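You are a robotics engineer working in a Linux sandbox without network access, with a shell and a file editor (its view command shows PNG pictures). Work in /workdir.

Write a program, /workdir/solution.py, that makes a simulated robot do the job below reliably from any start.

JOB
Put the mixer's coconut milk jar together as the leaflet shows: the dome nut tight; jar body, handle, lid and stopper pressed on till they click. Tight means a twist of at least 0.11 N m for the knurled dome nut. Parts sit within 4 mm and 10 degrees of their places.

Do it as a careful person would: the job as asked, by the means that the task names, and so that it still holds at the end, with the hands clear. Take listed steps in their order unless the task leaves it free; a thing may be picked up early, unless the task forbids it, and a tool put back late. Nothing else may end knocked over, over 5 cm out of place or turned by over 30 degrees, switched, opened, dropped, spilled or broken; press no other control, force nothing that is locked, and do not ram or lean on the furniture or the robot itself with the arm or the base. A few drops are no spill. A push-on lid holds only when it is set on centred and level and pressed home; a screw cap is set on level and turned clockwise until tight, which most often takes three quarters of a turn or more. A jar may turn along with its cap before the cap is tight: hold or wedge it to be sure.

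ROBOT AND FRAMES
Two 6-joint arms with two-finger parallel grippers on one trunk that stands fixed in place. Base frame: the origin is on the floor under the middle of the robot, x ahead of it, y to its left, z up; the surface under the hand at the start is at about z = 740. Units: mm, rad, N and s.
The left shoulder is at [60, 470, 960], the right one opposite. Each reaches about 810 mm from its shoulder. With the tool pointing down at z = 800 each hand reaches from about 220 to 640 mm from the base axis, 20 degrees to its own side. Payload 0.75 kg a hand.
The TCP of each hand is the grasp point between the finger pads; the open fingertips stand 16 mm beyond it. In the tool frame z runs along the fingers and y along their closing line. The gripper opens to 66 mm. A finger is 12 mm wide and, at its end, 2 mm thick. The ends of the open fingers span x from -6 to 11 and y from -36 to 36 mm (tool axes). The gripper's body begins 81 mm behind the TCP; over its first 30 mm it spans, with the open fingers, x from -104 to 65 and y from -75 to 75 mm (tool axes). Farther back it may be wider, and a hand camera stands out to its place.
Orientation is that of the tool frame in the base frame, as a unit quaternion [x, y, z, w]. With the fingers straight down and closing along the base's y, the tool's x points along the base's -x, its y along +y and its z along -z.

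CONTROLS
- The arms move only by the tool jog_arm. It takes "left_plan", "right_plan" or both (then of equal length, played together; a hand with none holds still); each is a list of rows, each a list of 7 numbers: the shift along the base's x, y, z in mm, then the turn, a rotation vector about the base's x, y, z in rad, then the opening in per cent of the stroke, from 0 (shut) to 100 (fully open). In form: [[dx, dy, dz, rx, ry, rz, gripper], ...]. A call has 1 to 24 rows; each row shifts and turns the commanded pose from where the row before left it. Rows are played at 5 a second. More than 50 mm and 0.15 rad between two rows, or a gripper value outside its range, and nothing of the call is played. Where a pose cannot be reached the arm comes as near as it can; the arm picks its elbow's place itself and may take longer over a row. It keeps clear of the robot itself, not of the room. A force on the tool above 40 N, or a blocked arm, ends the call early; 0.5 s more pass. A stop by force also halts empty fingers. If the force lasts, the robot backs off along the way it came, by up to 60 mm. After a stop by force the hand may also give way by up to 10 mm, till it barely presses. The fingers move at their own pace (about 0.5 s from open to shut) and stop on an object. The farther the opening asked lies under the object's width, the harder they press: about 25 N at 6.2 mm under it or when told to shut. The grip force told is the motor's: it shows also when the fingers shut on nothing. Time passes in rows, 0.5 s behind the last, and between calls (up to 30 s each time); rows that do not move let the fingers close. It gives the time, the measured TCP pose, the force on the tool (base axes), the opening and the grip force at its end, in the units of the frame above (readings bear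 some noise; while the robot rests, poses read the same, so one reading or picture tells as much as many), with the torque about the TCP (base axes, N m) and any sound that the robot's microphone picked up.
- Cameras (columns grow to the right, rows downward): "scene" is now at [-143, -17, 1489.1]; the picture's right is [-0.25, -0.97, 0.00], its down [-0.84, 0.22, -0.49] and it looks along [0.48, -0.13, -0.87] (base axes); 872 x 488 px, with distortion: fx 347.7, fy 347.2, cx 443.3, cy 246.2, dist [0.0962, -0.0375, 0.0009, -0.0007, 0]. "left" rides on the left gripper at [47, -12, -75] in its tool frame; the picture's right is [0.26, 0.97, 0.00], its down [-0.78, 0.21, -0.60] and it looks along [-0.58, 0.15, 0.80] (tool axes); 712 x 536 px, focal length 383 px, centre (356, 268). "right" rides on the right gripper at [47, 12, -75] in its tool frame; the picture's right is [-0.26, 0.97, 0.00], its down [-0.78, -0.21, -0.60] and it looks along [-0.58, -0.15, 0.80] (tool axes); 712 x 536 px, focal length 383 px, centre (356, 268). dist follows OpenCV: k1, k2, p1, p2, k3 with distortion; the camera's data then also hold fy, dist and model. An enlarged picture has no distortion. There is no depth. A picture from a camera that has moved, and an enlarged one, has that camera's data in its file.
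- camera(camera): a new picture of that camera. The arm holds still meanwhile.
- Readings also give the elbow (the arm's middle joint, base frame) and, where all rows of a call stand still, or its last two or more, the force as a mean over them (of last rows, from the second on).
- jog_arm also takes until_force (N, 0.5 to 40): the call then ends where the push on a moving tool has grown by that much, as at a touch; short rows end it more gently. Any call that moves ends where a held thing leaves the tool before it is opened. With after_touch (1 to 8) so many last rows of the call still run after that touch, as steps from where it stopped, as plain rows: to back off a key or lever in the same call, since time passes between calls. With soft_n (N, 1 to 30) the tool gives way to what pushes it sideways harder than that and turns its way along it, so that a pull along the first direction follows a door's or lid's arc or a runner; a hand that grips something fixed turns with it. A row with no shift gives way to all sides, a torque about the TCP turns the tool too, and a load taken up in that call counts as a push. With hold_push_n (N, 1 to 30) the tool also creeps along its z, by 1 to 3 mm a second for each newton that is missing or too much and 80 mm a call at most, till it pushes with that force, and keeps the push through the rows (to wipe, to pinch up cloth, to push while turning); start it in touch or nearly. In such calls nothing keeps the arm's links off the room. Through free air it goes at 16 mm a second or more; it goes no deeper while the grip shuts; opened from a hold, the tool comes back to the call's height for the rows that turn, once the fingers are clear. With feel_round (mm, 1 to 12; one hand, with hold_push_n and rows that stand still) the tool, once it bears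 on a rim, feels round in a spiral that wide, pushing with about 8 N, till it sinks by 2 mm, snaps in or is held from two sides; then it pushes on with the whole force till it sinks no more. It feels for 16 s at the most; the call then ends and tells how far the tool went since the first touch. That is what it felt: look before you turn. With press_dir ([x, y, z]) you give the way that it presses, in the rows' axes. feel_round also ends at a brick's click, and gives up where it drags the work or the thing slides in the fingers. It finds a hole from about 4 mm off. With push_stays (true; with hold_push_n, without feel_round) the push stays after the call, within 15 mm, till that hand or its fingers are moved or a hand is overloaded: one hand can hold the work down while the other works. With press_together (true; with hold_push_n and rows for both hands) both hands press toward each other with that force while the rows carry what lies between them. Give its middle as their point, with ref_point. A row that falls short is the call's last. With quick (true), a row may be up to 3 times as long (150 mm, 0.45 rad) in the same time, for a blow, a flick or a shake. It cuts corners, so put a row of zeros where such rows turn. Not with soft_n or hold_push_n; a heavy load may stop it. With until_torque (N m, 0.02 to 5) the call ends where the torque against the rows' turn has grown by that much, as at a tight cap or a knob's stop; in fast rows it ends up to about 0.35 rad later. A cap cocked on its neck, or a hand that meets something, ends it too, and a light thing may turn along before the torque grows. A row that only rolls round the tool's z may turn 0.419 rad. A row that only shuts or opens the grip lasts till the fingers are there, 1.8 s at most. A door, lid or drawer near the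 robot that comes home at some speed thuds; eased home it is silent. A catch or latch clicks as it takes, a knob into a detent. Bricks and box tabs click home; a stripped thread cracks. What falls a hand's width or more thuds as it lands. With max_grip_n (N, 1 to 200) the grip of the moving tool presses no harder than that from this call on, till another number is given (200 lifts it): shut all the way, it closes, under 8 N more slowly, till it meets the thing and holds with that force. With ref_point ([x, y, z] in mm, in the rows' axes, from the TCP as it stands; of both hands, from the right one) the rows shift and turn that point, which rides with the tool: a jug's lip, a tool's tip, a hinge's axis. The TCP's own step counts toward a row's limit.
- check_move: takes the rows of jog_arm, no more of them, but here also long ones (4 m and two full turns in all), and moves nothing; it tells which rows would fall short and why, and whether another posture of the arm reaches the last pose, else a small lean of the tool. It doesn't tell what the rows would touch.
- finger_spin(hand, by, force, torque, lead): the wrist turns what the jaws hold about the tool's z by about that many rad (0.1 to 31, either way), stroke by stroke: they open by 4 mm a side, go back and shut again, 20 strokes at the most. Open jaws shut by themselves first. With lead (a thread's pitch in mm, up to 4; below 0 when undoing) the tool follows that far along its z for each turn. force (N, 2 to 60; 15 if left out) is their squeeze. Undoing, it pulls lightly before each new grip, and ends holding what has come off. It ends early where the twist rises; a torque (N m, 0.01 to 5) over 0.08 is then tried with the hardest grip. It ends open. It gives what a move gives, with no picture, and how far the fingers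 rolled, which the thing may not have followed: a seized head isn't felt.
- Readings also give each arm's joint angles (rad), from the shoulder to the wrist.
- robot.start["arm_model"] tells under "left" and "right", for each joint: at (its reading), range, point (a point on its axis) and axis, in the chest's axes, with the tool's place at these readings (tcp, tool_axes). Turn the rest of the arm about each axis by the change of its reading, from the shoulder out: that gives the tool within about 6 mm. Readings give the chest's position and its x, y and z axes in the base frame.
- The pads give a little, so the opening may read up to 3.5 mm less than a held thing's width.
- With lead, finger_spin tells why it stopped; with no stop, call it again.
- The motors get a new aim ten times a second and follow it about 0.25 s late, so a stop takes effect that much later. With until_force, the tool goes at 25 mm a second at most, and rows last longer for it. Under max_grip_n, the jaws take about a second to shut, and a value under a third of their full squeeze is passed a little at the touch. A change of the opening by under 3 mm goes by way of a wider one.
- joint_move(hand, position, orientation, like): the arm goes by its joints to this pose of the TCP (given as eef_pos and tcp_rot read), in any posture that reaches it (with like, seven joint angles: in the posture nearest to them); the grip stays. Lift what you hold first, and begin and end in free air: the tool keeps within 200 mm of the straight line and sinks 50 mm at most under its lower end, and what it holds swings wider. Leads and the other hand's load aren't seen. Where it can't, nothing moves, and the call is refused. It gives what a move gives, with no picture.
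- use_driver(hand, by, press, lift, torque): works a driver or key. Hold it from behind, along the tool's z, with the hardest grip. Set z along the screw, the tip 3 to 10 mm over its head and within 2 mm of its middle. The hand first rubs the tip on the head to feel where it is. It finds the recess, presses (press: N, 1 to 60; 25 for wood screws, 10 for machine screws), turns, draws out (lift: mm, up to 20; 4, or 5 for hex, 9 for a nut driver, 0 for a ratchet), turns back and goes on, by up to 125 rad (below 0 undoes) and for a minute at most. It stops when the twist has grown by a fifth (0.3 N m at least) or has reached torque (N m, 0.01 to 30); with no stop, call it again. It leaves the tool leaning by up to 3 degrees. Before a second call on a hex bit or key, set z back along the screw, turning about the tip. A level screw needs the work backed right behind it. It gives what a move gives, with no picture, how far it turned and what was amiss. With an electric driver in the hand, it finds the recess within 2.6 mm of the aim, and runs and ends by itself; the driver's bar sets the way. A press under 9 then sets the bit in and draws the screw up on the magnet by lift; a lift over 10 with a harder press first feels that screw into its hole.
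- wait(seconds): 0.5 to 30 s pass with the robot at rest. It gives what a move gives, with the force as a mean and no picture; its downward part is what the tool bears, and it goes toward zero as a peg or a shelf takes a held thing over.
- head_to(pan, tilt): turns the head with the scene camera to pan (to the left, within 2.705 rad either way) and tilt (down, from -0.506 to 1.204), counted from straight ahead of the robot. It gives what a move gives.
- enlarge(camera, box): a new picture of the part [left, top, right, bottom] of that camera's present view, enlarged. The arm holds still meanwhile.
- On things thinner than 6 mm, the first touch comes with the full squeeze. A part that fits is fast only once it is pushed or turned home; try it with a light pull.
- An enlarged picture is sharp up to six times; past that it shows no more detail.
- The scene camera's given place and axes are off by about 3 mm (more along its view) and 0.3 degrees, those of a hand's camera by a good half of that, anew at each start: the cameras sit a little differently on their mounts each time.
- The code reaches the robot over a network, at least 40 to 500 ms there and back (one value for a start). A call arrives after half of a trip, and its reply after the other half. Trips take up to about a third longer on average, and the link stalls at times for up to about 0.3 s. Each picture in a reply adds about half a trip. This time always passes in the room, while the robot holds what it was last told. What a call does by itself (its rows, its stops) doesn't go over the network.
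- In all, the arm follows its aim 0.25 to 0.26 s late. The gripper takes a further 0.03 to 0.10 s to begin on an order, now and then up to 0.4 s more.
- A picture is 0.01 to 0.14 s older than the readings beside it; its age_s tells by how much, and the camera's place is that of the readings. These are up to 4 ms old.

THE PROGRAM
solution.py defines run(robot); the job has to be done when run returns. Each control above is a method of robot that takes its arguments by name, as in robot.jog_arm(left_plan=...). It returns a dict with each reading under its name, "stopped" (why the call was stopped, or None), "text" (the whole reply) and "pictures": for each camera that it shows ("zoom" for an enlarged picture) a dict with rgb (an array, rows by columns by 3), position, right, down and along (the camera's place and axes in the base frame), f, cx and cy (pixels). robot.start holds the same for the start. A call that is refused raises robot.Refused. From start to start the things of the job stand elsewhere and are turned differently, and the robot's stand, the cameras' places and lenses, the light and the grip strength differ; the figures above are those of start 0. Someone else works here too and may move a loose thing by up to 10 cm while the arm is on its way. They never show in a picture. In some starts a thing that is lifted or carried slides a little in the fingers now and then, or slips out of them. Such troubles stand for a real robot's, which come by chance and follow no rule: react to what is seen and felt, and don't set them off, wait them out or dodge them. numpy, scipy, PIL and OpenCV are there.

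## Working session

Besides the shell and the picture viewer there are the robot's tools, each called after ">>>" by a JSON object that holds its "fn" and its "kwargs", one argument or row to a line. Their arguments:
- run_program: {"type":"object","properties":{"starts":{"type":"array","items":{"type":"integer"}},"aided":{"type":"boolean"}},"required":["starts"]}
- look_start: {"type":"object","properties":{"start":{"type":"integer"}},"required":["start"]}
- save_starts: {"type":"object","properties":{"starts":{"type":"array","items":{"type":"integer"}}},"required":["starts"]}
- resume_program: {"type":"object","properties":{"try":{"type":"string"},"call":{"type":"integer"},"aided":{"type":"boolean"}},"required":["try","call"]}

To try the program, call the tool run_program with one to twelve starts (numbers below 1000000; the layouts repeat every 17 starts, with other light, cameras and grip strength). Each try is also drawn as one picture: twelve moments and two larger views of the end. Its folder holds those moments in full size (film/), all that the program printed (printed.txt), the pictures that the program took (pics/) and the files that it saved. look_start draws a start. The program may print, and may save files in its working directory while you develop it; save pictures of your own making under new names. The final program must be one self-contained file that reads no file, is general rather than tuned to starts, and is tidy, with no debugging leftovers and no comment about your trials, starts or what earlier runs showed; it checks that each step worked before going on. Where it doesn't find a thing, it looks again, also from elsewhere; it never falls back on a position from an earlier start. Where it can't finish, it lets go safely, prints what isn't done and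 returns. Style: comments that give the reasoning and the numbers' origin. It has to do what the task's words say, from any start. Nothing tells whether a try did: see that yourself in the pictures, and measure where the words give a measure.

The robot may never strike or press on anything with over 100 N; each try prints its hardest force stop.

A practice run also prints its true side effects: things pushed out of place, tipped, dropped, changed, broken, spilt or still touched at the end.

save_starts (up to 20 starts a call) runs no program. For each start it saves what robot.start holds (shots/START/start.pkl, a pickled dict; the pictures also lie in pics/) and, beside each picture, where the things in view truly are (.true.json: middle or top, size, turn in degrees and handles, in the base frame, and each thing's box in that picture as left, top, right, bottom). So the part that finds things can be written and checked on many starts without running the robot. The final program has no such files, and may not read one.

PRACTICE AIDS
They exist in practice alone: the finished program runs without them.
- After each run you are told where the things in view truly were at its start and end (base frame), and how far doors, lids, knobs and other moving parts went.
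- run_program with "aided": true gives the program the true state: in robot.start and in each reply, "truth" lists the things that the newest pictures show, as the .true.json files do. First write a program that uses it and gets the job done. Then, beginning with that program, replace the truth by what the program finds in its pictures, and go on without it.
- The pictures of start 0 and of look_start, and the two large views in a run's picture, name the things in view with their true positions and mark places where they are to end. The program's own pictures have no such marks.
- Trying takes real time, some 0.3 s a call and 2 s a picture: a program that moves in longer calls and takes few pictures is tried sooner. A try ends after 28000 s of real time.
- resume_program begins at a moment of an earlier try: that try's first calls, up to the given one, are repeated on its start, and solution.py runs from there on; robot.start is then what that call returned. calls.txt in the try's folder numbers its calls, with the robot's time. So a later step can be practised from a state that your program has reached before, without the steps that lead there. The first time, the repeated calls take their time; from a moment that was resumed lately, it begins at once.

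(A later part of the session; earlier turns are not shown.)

>>> {"fn": "run_program", "kwargs": {
  "starts": [105,106,107,108,109,110,111,112,113,114],
  "aided": false
}}

```text
start 105: the program ran to its end; ended at 1300 s after 876 calls; force stops 0; side effects: none; picture: runs/057_start105/film.png
truly, at the start (base frame, mm): jar foot middle [423.0, -125.0, 779.0], turned 1.0 degrees; black seal bush middle [407.0, -257.0, 763.0], turned -95.0 degrees; four-armed beater middle [395.0, -386.0, 763.0], turned -95.0 degrees; brass spacer middle [472.0, -263.0, 763.0], turned -95.0 degrees; two-armed beater middle [474.0, -394.0, 763.0], turned -95.0 degrees; red gasket middle [646.0, -438.0, 754.0], turned 23.0 degrees; filter sleeve middle [627.0, 240.0, 801.0], turned -24.0 degrees; knurled dome nut middle [547.0, -449.0, 762.0], turned -49.0 degrees; jar body middle [608.0, 77.0, 804.0], turned 155.0 degrees; jar handle middle [386.0, 9.0, 763.0], turned 100.0 degrees; milk jar lid middle [469.0, 264.0, 767.0], turned -97.0 degrees; white stopper middle [635.0, -64.0, 756.0], turned -132.0 degrees; jar parts board middle [501.0, 144.0, 788.0], turned -88.0 degrees; beater parts board middle [500.0, -341.0, 753.0], turned -95.0 degrees
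truly, at the end (base frame, mm): jar foot middle [372.0, -142.0, 779.0], turned -176.0 degrees; red gasket middle [372.0, -143.0, 774.0], turned -142.0 degrees; filter sleeve middle [373.0, -144.0, 819.0], turned -74.0 degrees; jar body middle [361.0, -143.0, 831.0], turned -176.0 degrees; jar handle middle [282.0, -148.0, 835.0], turned -177.0 degrees; milk jar lid middle [372.0, -142.0, 890.0], turned -68.0 degrees; white stopper middle [372.0, -142.0, 911.0], turned -74.0 degrees; beater parts board middle [498.0, -342.0, 753.0], turned -95.0 degrees; red tape gun middle [622.0, 568.0, 769.0], turned 0.0 degrees
The jar is put together.

start 106: the program ran to its end; ended at 1191 s after 722 calls; force stops 0; side effects: none; picture: runs/057_start106/film.png
truly, at the start (base frame, mm): jar foot middle [443.0, -120.0, 779.0], turned 85.0 degrees; black seal bush middle [372.0, -305.0, 763.0], turned -86.0 degrees; four-armed beater middle [381.0, -434.0, 763.0], turned -86.0 degrees; brass spacer middle [436.0, -300.0, 763.0], turned -86.0 degrees; two-armed beater middle [461.0, -429.0, 763.0], turned -86.0 degrees; red gasket middle [636.0, -477.0, 752.0], turned 12.0 degrees; filter sleeve middle [613.0, 218.0, 801.0], turned -54.0 degrees; knurled dome nut middle [657.0, -339.0, 750.0], turned 83.0 degrees; jar body middle [591.0, 64.0, 804.0], turned -111.0 degrees; jar handle middle [554.0, -177.0, 755.0], turned 86.0 degrees; milk jar lid middle [458.0, 245.0, 767.0], turned 82.0 degrees; white stopper middle [656.0, -86.0, 756.0], turned -83.0 degrees; beater parts board middle [477.0, -372.0, 753.0], turned -86.0 degrees; jar parts board middle [470.0, 134.0, 788.0], turned -88.0 degrees
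truly, at the end (base frame, mm): jar foot middle [373.0, -92.0, 779.0], turned -80.0 degrees; four-armed beater middle [373.0, -92.0, 787.0], turned -169.0 degrees; two-armed beater middle [374.0, -92.0, 803.0], turned 99.0 degrees; red gasket middle [373.0, -91.0, 774.0], turned -163.0 degrees; filter sleeve middle [371.0, -92.0, 819.0], turned -62.0 degrees; knurled dome nut middle [373.0, -92.0, 817.0], turned 52.0 degrees; jar body middle [363.0, -94.0, 831.0], turned -170.0 degrees; jar handle middle [285.0, -108.0, 835.0], turned -170.0 degrees; milk jar lid middle [373.0, -92.0, 890.0], turned -161.0 degrees; white stopper middle [373.0, -92.0, 911.0], turned -175.0 degrees; beater parts board middle [476.0, -373.0, 753.0], turned -86.0 degrees; red tape gun middle [622.0, 568.0, 769.0], turned 0.0 degrees
The jar is put together.

start 107: the program ran to its end; ended at 769 s after 709 calls; force stops 0; side effects: none; picture: runs/057_start107/film.png
truly, at the start (base frame, mm): jar foot middle [421.0, -101.0, 779.0], turned 180.0 degrees; black seal bush middle [353.0, -262.0, 763.0], turned -86.0 degrees; four-armed beater middle [362.0, -392.0, 763.0], turned -86.0 degrees; brass spacer middle [418.0, -258.0, 763.0], turned -86.0 degrees; two-armed beater middle [442.0, -386.0, 763.0], turned -86.0 degrees; red gasket middle [527.0, -346.0, 756.0], turned -50.0 degrees; filter sleeve middle [611.0, 223.0, 789.0], turned 161.0 degrees; knurled dome nut middle [312.0, -159.0, 750.0], turned -25.0 degrees; jar body middle [489.0, 119.0, 804.0], turned -91.0 degrees; jar handle middle [576.0, 51.0, 762.0], turned -56.0 degrees; milk jar lid middle [364.0, 340.0, 763.0], turned -79.0 degrees; white stopper middle [617.0, -175.0, 756.0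], turned -172.0 degrees; jar parts board middle [420.0, 176.0, 788.0], turned -91.0 degrees; beater parts board middle [458.0, -330.0, 753.0], turned -86.0 degrees
truly, at the end (base frame, mm): jar foot middle [324.0, -42.0, 779.0], turned 12.0 degrees; four-armed beater middle [324.0, -41.0, 787.0], turned -167.0 degrees; two-armed beater middle [324.0, -41.0, 803.0], turned 101.0 degrees; red gasket middle [324.0, -40.0, 774.0], turned -114.0 degrees; filter sleeve middle [324.0, -40.0, 819.0], turned 95.0 degrees; knurled dome nut middle [324.0, -42.0, 817.0], turned 153.0 degrees; jar body middle [322.0, -32.0, 831.0], turned 102.0 degrees; jar handle middle [304.0, 46.0, 835.0], turned 104.0 degrees; milk jar lid middle [324.0, -42.0, 890.0], turned 70.0 degrees; white stopper middle [324.0, -42.0, 911.0], turned -136.0 degrees; beater parts board middle [458.0, -330.0, 753.0], turned -86.0 degrees; red tape gun middle [571.0, 619.0, 769.0], turned 0.0 degrees; jar parts board middle [420.0, 176.0, 788.0], turned -91.0 degrees
The jar is put together.

start 108: the program ran to its end; ended at 897 s after 790 calls; force stops 0; side effects: none; picture: runs/057_start108/film.png
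truly, at the start (base frame, mm): jar foot middle [354.0, -227.0, 779.0], turned -70.0 degrees; black seal bush middle [287.0, -470.0, 763.0], turned -69.0 degrees; four-armed beater middle [333.0, -592.0, 763.0], turned -69.0 degrees; brass spacer middle [347.0, -447.0, 763.0], turned -69.0 degrees; two-armed beater middle [408.0, -563.0, 763.0], turned -69.0 degrees; red gasket middle [536.0, -578.0, 756.0], turned -13.0 degrees; filter sleeve middle [529.0, 167.0, 796.0], turned -14.0 degrees; knurled dome nut middle [575.0, -277.0, 750.0], turned -139.0 degrees; jar body middle [492.0, -29.0, 804.0], turned -77.0 degrees; jar handle middle [334.0, -24.0, 763.0], turned -31.0 degrees; milk jar lid middle [369.0, 162.0, 767.0], turned 61.0 degrees; white stopper middle [555.0, -341.0, 755.0], turned 105.0 degrees; jar parts board middle [371.0, 44.0, 788.0], turned -93.0 degrees; beater parts board middle [407.0, -505.0, 753.0], turned -69.0 degrees; jar leaflet middle [737.0, -288.0, 873.0], turned -90.0 degrees
truly, at the end (base frame, mm): jar foot middle [325.0, -166.0, 779.0], turned -172.0 degrees; jar body middle [324.0, -155.0, 831.0], turned 98.0 degrees; jar handle middle [313.0, -77.0, 835.0], turned 98.0 degrees; milk jar lid middle [325.0, -166.0, 890.0], turned -116.0 degrees; white stopper middle [325.0, -166.0, 911.0], turned -26.0 degrees; beater parts board middle [406.0, -505.0, 753.0], turned -69.0 degrees; red tape gun middle [522.0, 468.0, 769.0], turned 0.0 degrees; brown carton right bottom flap middle [407.0, 658.0, 744.0], turned to -0.0 degrees (shut 90.0, open 0.0); brown carton back bottom flap middle [403.0, 691.0, 751.0], turned to 0.0 degrees (shut 90.0, open 0.0); brown carton right wall middle [493.0, 658.0, 744.0], turned to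 2.0 degrees (shut 90.0, open 0.0); brown carton back wall middle [493.0, 691.0, 751.0], turned to 178.0 degrees (shut 90.0, open 0.0); brown carton right top flap middle [579.0, 658.0, 744.0], turned to -0.0 degrees (shut 90.0, open 0.0)
truly, parts that move: brown carton right bottom flap turns from 90 (shut) to 0 (open) degrees: -0 at the start, -0 to -0 on the way, -0 at the end; brown carton back bottom flap turns from 90 (shut) to 0 (open) degrees: 0 at the start, 0 to 0 on the way, 0 at the end; brown carton right wall turns from 90 (shut) to 0 (open) degrees: 2 at the start, 2 to 2 on the way, 2 at the end; brown carton back wall turns from 90 (shut) to 0 (open) degrees: 178 at the start, 178 to 178 on the way, 178 at the end; brown carton right top flap turns from 90 (shut) to 0 (open) degrees: -0 at the start, -0 to -0 on the way, -0 at the end
the gasket is not in its seat
The jar is put together.

start 109: the program ran to its end; ended at 1012 s after 862 calls; force stops 0; side effects: none; picture: runs/057_start109/film.png
truly, at the start (base frame, mm): jar foot middle [469.0, -154.0, 779.0], turned -78.0 degrees; black seal bush middle [288.0, -290.0, 763.0], turned -90.0 degrees; four-armed beater middle [288.0, -420.0, 763.0], turned -90.0 degrees; brass spacer middle [353.0, -290.0, 763.0], turned -90.0 degrees; two-armed beater middle [368.0, -420.0, 763.0], turned -90.0 degrees; red gasket middle [492.0, -373.0, 756.0], turned -175.0 degrees; filter sleeve middle [529.0, 289.0, 795.0], turned 100.0 degrees; knurled dome nut middle [573.0, -474.0, 750.0], turned 150.0 degrees; jar body middle [463.0, 40.0, 804.0], turned -111.0 degrees; jar handle middle [351.0, 28.0, 763.0], turned -174.0 degrees; milk jar lid middle [385.0, 242.0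, 767.0], turned -76.0 degrees; white stopper middle [570.0, -263.0, 756.0], turned 157.0 degrees; jar parts board middle [380.0, 128.0, 788.0], turned -88.0 degrees; beater parts board middle [388.0, -365.0, 753.0], turned -90.0 degrees; jar leaflet middle [701.0, -112.0, 873.0], turned -92.0 degrees
truly, at the end (base frame, mm): jar foot middle [303.0, -164.0, 779.0], turned 120.0 degrees; four-armed beater middle [303.0, -164.0, 787.0], turned 121.0 degrees; filter sleeve middle [305.0, -164.0, 819.0], turned -48.0 degrees; knurled dome nut middle [303.0, -164.0, 817.0], turned -18.0 degrees; jar body middle [298.0, -155.0, 831.0], turned 120.0 degrees; jar handle middle [258.0, -87.0, 835.0], turned 121.0 degrees; milk jar lid middle [303.0, -164.0, 890.0], turned 110.0 degrees; white stopper middle [303.0, -164.0, 911.0], turned 67.0 degrees; beater parts board middle [389.0, -365.0, 753.0], turned -90.0 degrees; red tape gun middle [522.0, 568.0, 769.0], turned 0.0 degrees; brown carton right bottom flap middle [407.0, 758.0, 744.0], turned to -0.0 degrees (shut 90.0, open 0.0)
truly, parts that move: brown carton right bottom flap turns from 90 (shut) to 0 (open) degrees: -0 at the start, -0 to -0 on the way, -0 at the end
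the right arm was stopped: stopped in row 14 (right hand): the held thing left the tool; the commanded pose is now the measured one
the body is not where it was
there is no place to set the handle down
The jar is put together.

start 110: the program ran to its end; ended at 1027 s after 795 calls; force stops 0; side effects: none; picture: runs/057_start110/film.png
truly, at the start (base frame, mm): jar foot middle [372.0, -122.0, 779.0], turned 171.0 degrees; black seal bush middle [321.0, -266.0, 763.0], turned -89.0 degrees; four-armed beater middle [324.0, -396.0, 763.0], turned -89.0 degrees; brass spacer middle [386.0, -265.0, 763.0], turned -89.0 degrees; two-armed beater middle [404.0, -395.0, 763.0], turned -89.0 degrees; red gasket middle [564.0, -288.0, 756.0], turned 166.0 degrees; filter sleeve middle [590.0, 282.0, 796.0], turned -92.0 degrees; knurled dome nut middle [550.0, -171.0, 750.0], turned -98.0 degrees; jar body middle [563.0, 150.0, 804.0], turned -16.0 degrees; jar handle middle [575.0, -65.0, 751.0], turned -76.0 degrees; milk jar lid middle [371.0, 224.0, 767.0], turned -93.0 degrees; white stopper middle [363.0, -489.0, 756.0], turned 54.0 degrees; beater parts board middle [423.0, -339.0, 753.0], turned -89.0 degrees; jar parts board middle [443.0, 155.0, 788.0], turned -93.0 degrees; jar leaflet middle [778.0, -64.0, 873.0], turned -92.0 degrees
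truly, at the end (base frame, mm): jar foot middle [319.0, -51.0, 779.0], turned 37.0 degrees; four-armed beater middle [319.0, -51.0, 787.0], turned 38.0 degrees; two-armed beater middle [319.0, -51.0, 803.0], turned 35.0 degrees; filter sleeve middle [321.0, -49.0, 819.0], turned -152.0 degrees; knurled dome nut middle [319.0, -51.0, 817.0], turned -154.0 degrees; jar body middle [311.0, -57.0, 831.0], turned -143.0 degrees; jar handle middle [247.0, -104.0, 835.0], turned -143.0 degrees; milk jar lid middle [319.0, -51.0, 890.0], turned 69.0 degrees; white stopper middle [319.0, -51.0, 911.0], turned 111.0 degrees; beater parts board middle [422.0, -339.0, 753.0], turned -89.0 degrees; red tape gun middle [572.0, 618.0, 769.0], turned 0.0 degrees
The jar is put together.

start 111: the program ran to its end; ended at 902 s after 749 calls; force stops 0; side effects: none; picture: runs/057_start111/film.png
truly, at the start (base frame, mm): jar foot middle [438.0, -65.0, 779.0], turned -90.0 degrees; black seal bush middle [300.0, -247.0, 763.0], turned -80.0 degrees; four-armed beater middle [322.0, -376.0, 763.0], turned -80.0 degrees; brass spacer middle [364.0, -236.0, 763.0], turned -80.0 degrees; two-armed beater middle [401.0, -362.0, 763.0], turned -80.0 degrees; red gasket middle [409.0, -450.0, 752.0], turned 10.0 degrees; filter sleeve middle [522.0, 272.0, 801.0], turned -27.0 degrees; knurled dome nut middle [537.0, -207.0, 762.0], turned 15.0 degrees; jar body middle [475.0, 86.0, 804.0], turned 3.0 degrees; jar handle middle [341.0, 212.0, 763.0], turned -176.0 degrees; milk jar lid middle [344.0, 331.0, 763.0], turned -168.0 degrees; white stopper middle [316.0, -185.0, 757.0], turned 19.0 degrees; jar parts board middle [420.0, 165.0, 788.0],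 turned -93.0 degrees; beater parts board middle [411.0, -304.0, 753.0], turned -80.0 degrees; jar leaflet middle [735.0, -78.0, 873.0], turned -97.0 degrees
truly, at the end (base frame, mm): jar foot middle [327.0, -43.0, 779.0], turned 128.0 degrees; four-armed beater middle [326.0, -43.0, 787.0], turned 131.0 degrees; two-armed beater middle [326.0, -43.0, 803.0], turned 37.0 degrees; red gasket middle [326.0, -42.0, 774.0], turned 146.0 degrees; filter sleeve middle [325.0, -42.0, 819.0], turned 29.0 degrees; knurled dome nut middle [327.0, -43.0, 817.0], turned -131.0 degrees; jar body middle [318.0, -50.0, 831.0], turned -141.0 degrees; jar handle middle [256.0, -99.0, 835.0], turned -142.0 degrees; milk jar lid middle [327.0, -43.0, 890.0], turned -23.0 degrees; white stopper middle [327.0, -43.0, 911.0], turned 35.0 degrees; beater parts board middle [410.0, -305.0, 753.0], turned -80.0 degrees; red tape gun middle [522.0, 618.0, 769.0], turned 0.0 degrees; jar parts board middle [420.0, 165.0, 788.0], turned -93.0 degrees
truly, parts that move: brown carton right bottom flap turns from 90 (shut) to 0 (open) degrees: -0 at the start, -0 to -0 on the way, -0 at the end
The jar is put together.

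start 112: the program ran to its end; ended at 967 s after 862 calls; force stops 0; side effects: none; picture: runs/057_start112/film.png
truly, at the start (base frame, mm): jar foot middle [590.0, -200.0, 779.0], turned 80.0 degrees; black seal bush middle [389.0, -440.0, 763.0], turned -83.0 degrees; four-armed beater middle [406.0, -569.0, 763.0], turned -83.0 degrees; brass spacer middle [454.0, -432.0, 763.0], turned -83.0 degrees; two-armed beater middle [485.0, -559.0, 763.0], turned -83.0 degrees; red gasket middle [631.0, -399.0, 754.0], turned 104.0 degrees; filter sleeve middle [600.0, 201.0, 795.0], turned 43.0 degrees; knurled dome nut middle [464.0, -152.0, 750.0], turned 147.0 degrees; jar body middle [556.0, 1.0, 804.0], turned 176.0 degrees; jar handle middle [367.0, -1.0, 763.0], turned -172.0 degrees; milk jar lid middle [429.0, 185.0, 765.0], turned 34.0 degrees; white stopper middle [375.0, -301.0, 756.0], turned 156.0 degrees; jar parts board middle [474.0, 37.0, 788.0], turned -90.0 degrees; beater parts board middle [498.0, -502.0, 753.0], turned -83.0 degrees
truly, at the end (base frame, mm): jar foot middle [351.0, -181.0, 779.0], turned -120.0 degrees; red gasket middle [350.0, -180.0, 774.0], turned 17.0 degrees; filter sleeve middle [350.0, -179.0, 819.0], turned -170.0 degrees; jar body middle [356.0, -172.0, 831.0], turned 60.0 degrees; jar handle middle [396.0, -104.0, 835.0], turned 59.0 degrees; milk jar lid middle [351.0, -181.0, 890.0], turned -71.0 degrees; white stopper middle [351.0, -181.0, 911.0], turned -132.0 degrees; beater parts board middle [497.0, -502.0, 753.0], turned -83.0 degrees; brown carton right bottom flap middle [507.0, 658.0, 744.0], turned to -0.0 degrees (shut 90.0, open 0.0); brown carton back bottom flap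 middle [503.0, 691.0, 751.0], turned to 0.0 degrees (shut 90.0, open 0.0); red tape gun middle [621.0, 469.0, 769.0], turned 0.0 degrees
truly, parts that move: brown carton right bottom flap turns from 90 (shut) to 0 (open) degrees: -0 at the start, -0 to -0 on the way, -0 at the end; brown carton back bottom flap turns from 90 (shut) to 0 (open) degrees: 0 at the start, 0 to 0 on the way, 0 at the end
the gasket is not in its seat
The jar is put together.

start 113: the program ran to its end; ended at 962 s after 870 calls; force stops 0; side effects: none; picture: runs/057_start113/film.png
truly, at the start (base frame, mm): jar foot middle [468.0, -75.0, 779.0], turned -90.0 degrees; black seal bush middle [321.0, -303.0, 763.0], turned -80.0 degrees; four-armed beater middle [344.0, -431.0, 763.0], turned -80.0 degrees; brass spacer middle [385.0, -291.0, 763.0], turned -80.0 degrees; two-armed beater middle [423.0, -416.0, 763.0], turned -80.0 degrees; red gasket middle [573.0, -361.0, 756.0], turned 117.0 degrees; filter sleeve middle [491.0, 340.0, 796.0], turned -60.0 degrees; knurled dome nut middle [364.0, -102.0, 750.0], turned 147.0 degrees; jar body middle [569.0, 179.0, 804.0], turned -172.0 degrees; jar handle middle [425.0, 8.0, 753.0], turned 118.0 degrees; milk jar lid middle [353.0, 333.0, 764.0], turned -103.0 degrees; white stopper middle [608.0, -242.0, 755.0], turned -46.0 degrees; jar parts board middle [438.0, 180.0, 788.0], turned -90.0 degrees; beater parts board middle [433.0, -359.0, 753.0], turned -80.0 degrees; jar leaflet middle [760.0, -73.0, 873.0], turned -89.0 degrees
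truly, at the end (base frame, mm): jar foot middle [433.0, -172.0, 779.0], turned 19.0 degrees; jar body middle [423.0, -175.0, 831.0], turned -162.0 degrees; jar handle middle [348.0, -199.0, 835.0], turned -162.0 degrees; milk jar lid middle [433.0, -172.0, 890.0], turned 42.0 degrees; white stopper middle [433.0, -172.0, 911.0], turned 129.0 degrees; beater parts board middle [435.0, -357.0, 753.0], turned -79.0 degrees; red tape gun middle [571.0, 619.0, 769.0], turned 0.0 degrees; jar parts board middle [438.0, 180.0, 788.0], turned -90.0 degrees
truly, parts that move: brown carton right bottom flap turns from 90 (shut) to 0 (open) degrees: -0 at the start, -0 to -0 on the way, -0 at the end
The jar is put together.

start 114: the program ran to its end; ended at 894 s after 692 calls; force stops 0; side effects: none; picture: runs/057_start114/film.png
truly, at the start (base frame, mm): jar foot middle [479.0, -115.0, 779.0], turned -93.0 degrees; black seal bush middle [354.0, -330.0, 763.0], turned -92.0 degrees; four-armed beater middle [349.0, -460.0, 763.0], turned -92.0 degrees; brass spacer middle [419.0, -332.0, 763.0], turned -92.0 degrees; two-armed beater middle [429.0, -463.0, 763.0], turned -92.0 degrees; red gasket middle [481.0, -561.0, 751.0], turned -90.0 degrees; filter sleeve middle [608.0, 250.0, 797.0], turned 176.0 degrees; knurled dome nut middle [349.0, -214.0, 750.0], turned -84.0 degrees; jar body middle [555.0, 81.0, 804.0], turned 20.0 degrees; jar handle middle [310.0, 167.0, 763.0], turned 14.0 degrees; milk jar lid middle [462.0, 335.0, 762.0], turned 77.0 degrees; white stopper middle [611.0, -70.0, 756.0], turned 99.0 degrees; jar parts board middle [439.0, 157.0, 788.0], turned -88.0 degrees; beater parts board middle [451.0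, -409.0, 753.0], turned -92.0 degrees
truly, at the end (base frame, mm): jar foot middle [337.0, -63.0, 779.0], turned 116.0 degrees; four-armed beater middle [336.0, -63.0, 787.0], turned 118.0 degrees; two-armed beater middle [336.0, -63.0, 803.0], turned 25.0 degrees; red gasket middle [336.0, -64.0, 774.0], turned 177.0 degrees; knurled dome nut middle [337.0, -63.0, 817.0], turned 120.0 degrees; jar body middle [341.0, -72.0, 831.0], turned -65.0 degrees; jar handle middle [375.0, -144.0, 835.0], turned -66.0 degrees; milk jar lid middle [337.0, -63.0, 890.0], turned -35.0 degrees; white stopper middle [337.0, -63.0, 911.0], turned -124.0 degrees; beater parts board middle [451.0, -409.0, 753.0], turned -92.0 degrees; red tape gun middle [572.0, 568.0, 769.0], turned 0.0 degrees; brown carton right bottom flap middle [457.0, 758.0, 744.0], turned to -0.0 degrees (shut 90.0, open 0.0)
truly, parts that move: brown carton right bottom flap turns from 90 (shut) to 0 (open) degrees: -0 at the start, -0 to -0 on the way, -0 at the end; brown carton right wall turns from 90 (shut) to 0 (open) degrees: 2 at the start, 2 to 2 on the way, 2 at the end
The jar is put together.
```

```bash
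cd /workdir; ls runs/057_start109 runs/057_start109/film; head -5 runs/057_start109/calls.txt | cut -c1-300; grep -n -i "stopped\|left the tool" runs/057_start109/calls.txt | cut -c1-250; cat mont.py
```

```text
runs/057_start109:
calls.txt
film
film.png
pics
printed.txt
solution.py

runs/057_start109/film:
00_0s.png
01_51s.png
02_91s.png
03_126s.png
04_181s.png
05_256s.png
06_318s.png
07_447s.png
08_618s.png
09_764s.png
10_899s.png
11_1012s.png
1 0.9 s joint_move
2 1.8 s joint_move
3 3.1 s head_to
4 3.3 s camera
5 6.1 s jog_arm
import sys
from PIL import Image, ImageDraw
def mont(files,out,cols=2,scale=1.0):
    ims=[Image.open(f).convert('RGB') for f in files]
    w=int(max(i.width for i in ims)*scale);h=int(max(i.height for i in ims)*scale)
    rows=(len(ims)+cols-1)//cols
    M=Image.new('RGB',(w*cols,h*rows))
    for k,i in enumerate(ims):
        i=i.resize((int(i.width*scale),int(i.height*scale)),Image.LANCZOS)
        ImageDraw.Draw(i).text((3,3),'/'.join(files[k].split('/')[-3:]),fill=(255,255,0))
        M.paste(i,((k%cols)*w,(k//cols)*h))
    M.save(out)
if __name__=='__main__':
    mont(sys.argv[4:],sys.argv[1],int(sys.argv[2]),float(sys.argv[3]))
```

View /workdir/runs/057_start109/film.png

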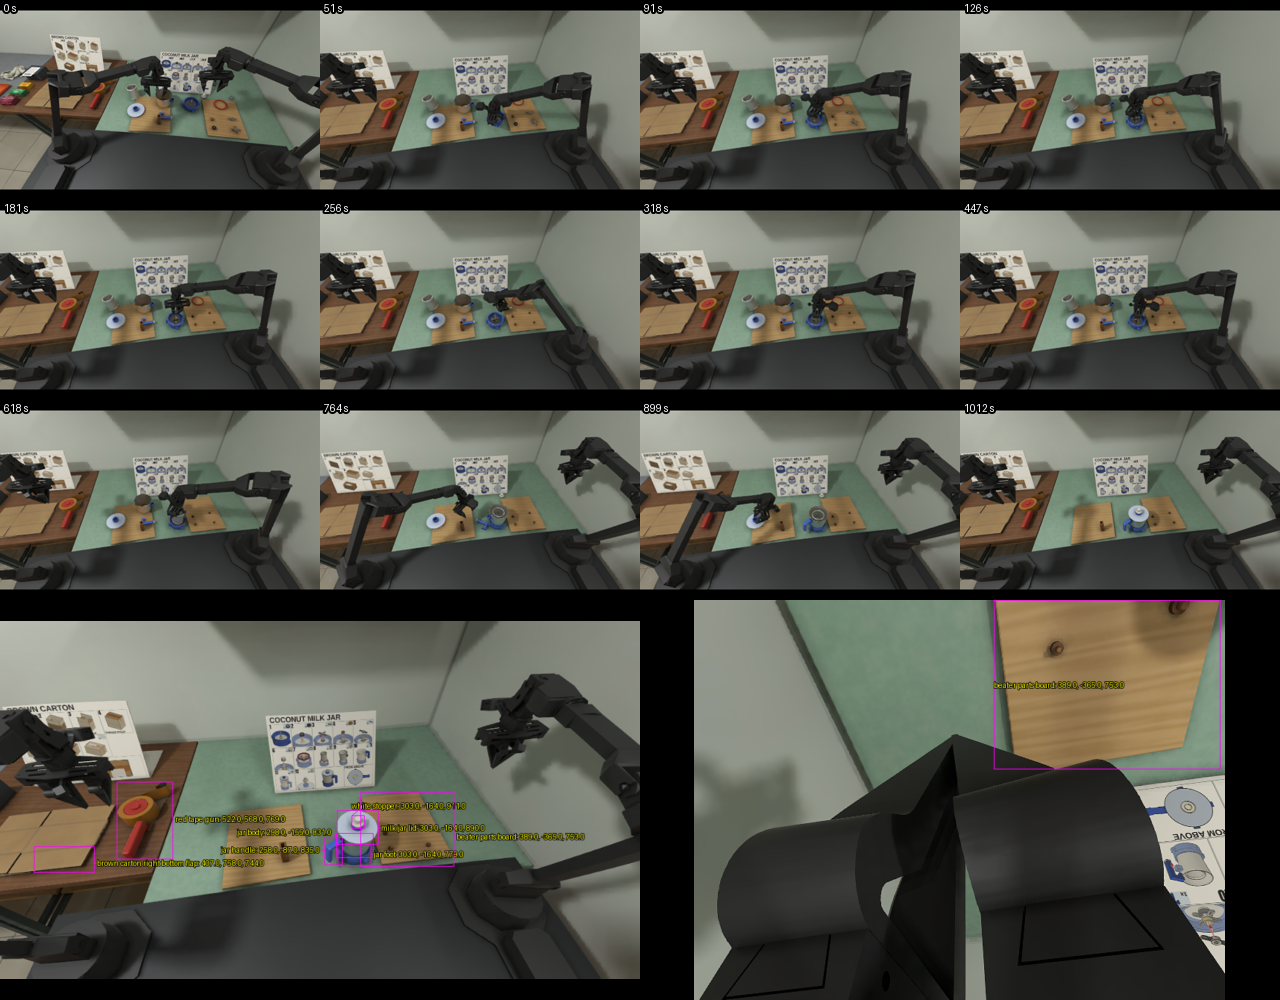

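```bash
cd /workdir/runs/057_start109; grep -n joint_move calls.txt; ls pics | head -8; ls pics | wc -l; python3 - <<'EOF'
import glob,os
L=[l.split() for l in open('calls.txt')]
P=sorted([p for p in glob.glob('pics/*.png') if '/000_' not in p],key=lambda p:int(os.path.basename(p).split('_')[0]))
I=[l for l in L if l[3] in('camera','enlarge','head_to')]
print(len(P),len(I))
m=dict(zip([l[0] for l in I][::-1],P[::-1]))
run=0
for l in L:
    run=run+1 if l[3]=='enlarge' else 0
    if run==6: print('survey',l,m[l[0]])
    if l[3]=='joint_move': print(l)
EOF
```

```text
1:1 0.9 s joint_move
2:2 1.8 s joint_move
615:615 752.0 s joint_move
000_left.json
000_left.png
000_right.json
000_right.png
000_scene.json
000_scene.png
004_scene.json
004_scene.png
856
425 426
['1', '0.9', 's', 'joint_move']
['2', '1.8', 's', 'joint_move']
survey ['12', '10.6', 's', 'enlarge'] pics/013_zoom.png
['615', '752.0', 's', 'joint_move']
survey ['622', '757.0', 's', 'enlarge'] pics/670_zoom.png
survey ['679', '824.1', 's', 'enlarge'] pics/729_zoom.png
survey ['686', '827.3', 's', 'enlarge'] pics/736_zoom.png
```

```bash
cd /workdir/runs/057_start109; sed -n 596,715p calls.txt | awk '{printf "%s:%s%s ",$1,int($2),substr($4,1,1)} END{print ""}'; ls pics/*.png | sed 's/pics.//;s/.png//' | awk -F_ '$1>=645 && $1<=765' | tr '\n' ' '; rm -f /tmp/m.png; python3 ../../mont.py /tmp/m.png 5 0.45 $(ls pics/*.png | grep -v zoom | awk -F'[/_]' '$2>=650 && $2<=755' | head -20)
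```

```text
596:728e 597:732j 598:732c 599:733e 600:734j 601:734c 602:735j 603:736c 604:737j 605:737j 606:738j 607:740j 608:741j 609:742j 610:742c 611:743e 612:743e 613:747j 614:751j 615:752j 616:755j 617:755e 618:756e 619:756e 620:756e 621:756e 622:757e 623:764j 624:764c 625:765c 626:765e 627:765e 628:772j 629:772c 630:772e 631:773j 632:774c 633:775j 634:776j 635:777j 636:777c 637:778j 638:779j 639:780j 640:783j 641:783c 642:783e 643:784e 644:787j 645:788c 646:788e 647:788e 648:792j 649:792c 650:792e 651:793j 652:794c 653:795j 654:796j 655:796c 656:797j 657:798j 658:799j 659:801j 660:802j 661:804j 662:804c 663:804e 664:804e 665:810j 666:814j 667:814c 668:814e 669:815e 670:817c 671:817e 672:817e 673:822j 674:823e 675:823e 676:823e 677:823e 678:823e 679:824e 680:825c 681:825e 682:826e 683:826e 684:826e 685:827e 686:827e 687:827e 688:827e 689:834j 690:834c 691:834e 692:834e 693:836c 694:836e 695:836e 696:838j 697:838c 698:839e 699:839e 700:841j 701:842j 702:843j 703:843c 704:844e 705:844e 706:846j 707:847j 708:848j 709:849j 710:849c 711:849e 712:850e 713:853j 714:854j 715:854c 
646_right 647_zoom 649_right 651_right 658_right 659_zoom 660_zoom 665_zoom 666_zoom 667_zoom 668_zoom 669_zoom 670_zoom 673_left 674_left 675_zoom 676_zoom 678_left 679_zoom 681_left 685_left 690_left 691_zoom 692_zoom 694_left 695_zoom 696_zoom 698_right 699_zoom 701_right 704_right 711_right 712_zoom 713_zoom 717_right 718_zoom 719_zoom 720_right 721_zoom 722_zoom 724_zoom 725_zoom 726_zoom 727_zoom 728_zoom 729_zoom 730_right 731_zoom 732_zoom 733_zoom 734_zoom 735_zoom 736_zoom 737_zoom 738_zoom 740_right 741_zoom 742_zoom 743_right 744_zoom 745_zoom 747_right 748_zoom 749_zoom 753_right 754_zoom 755_zoom 760_right 761_zoom 762_zoom 
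```

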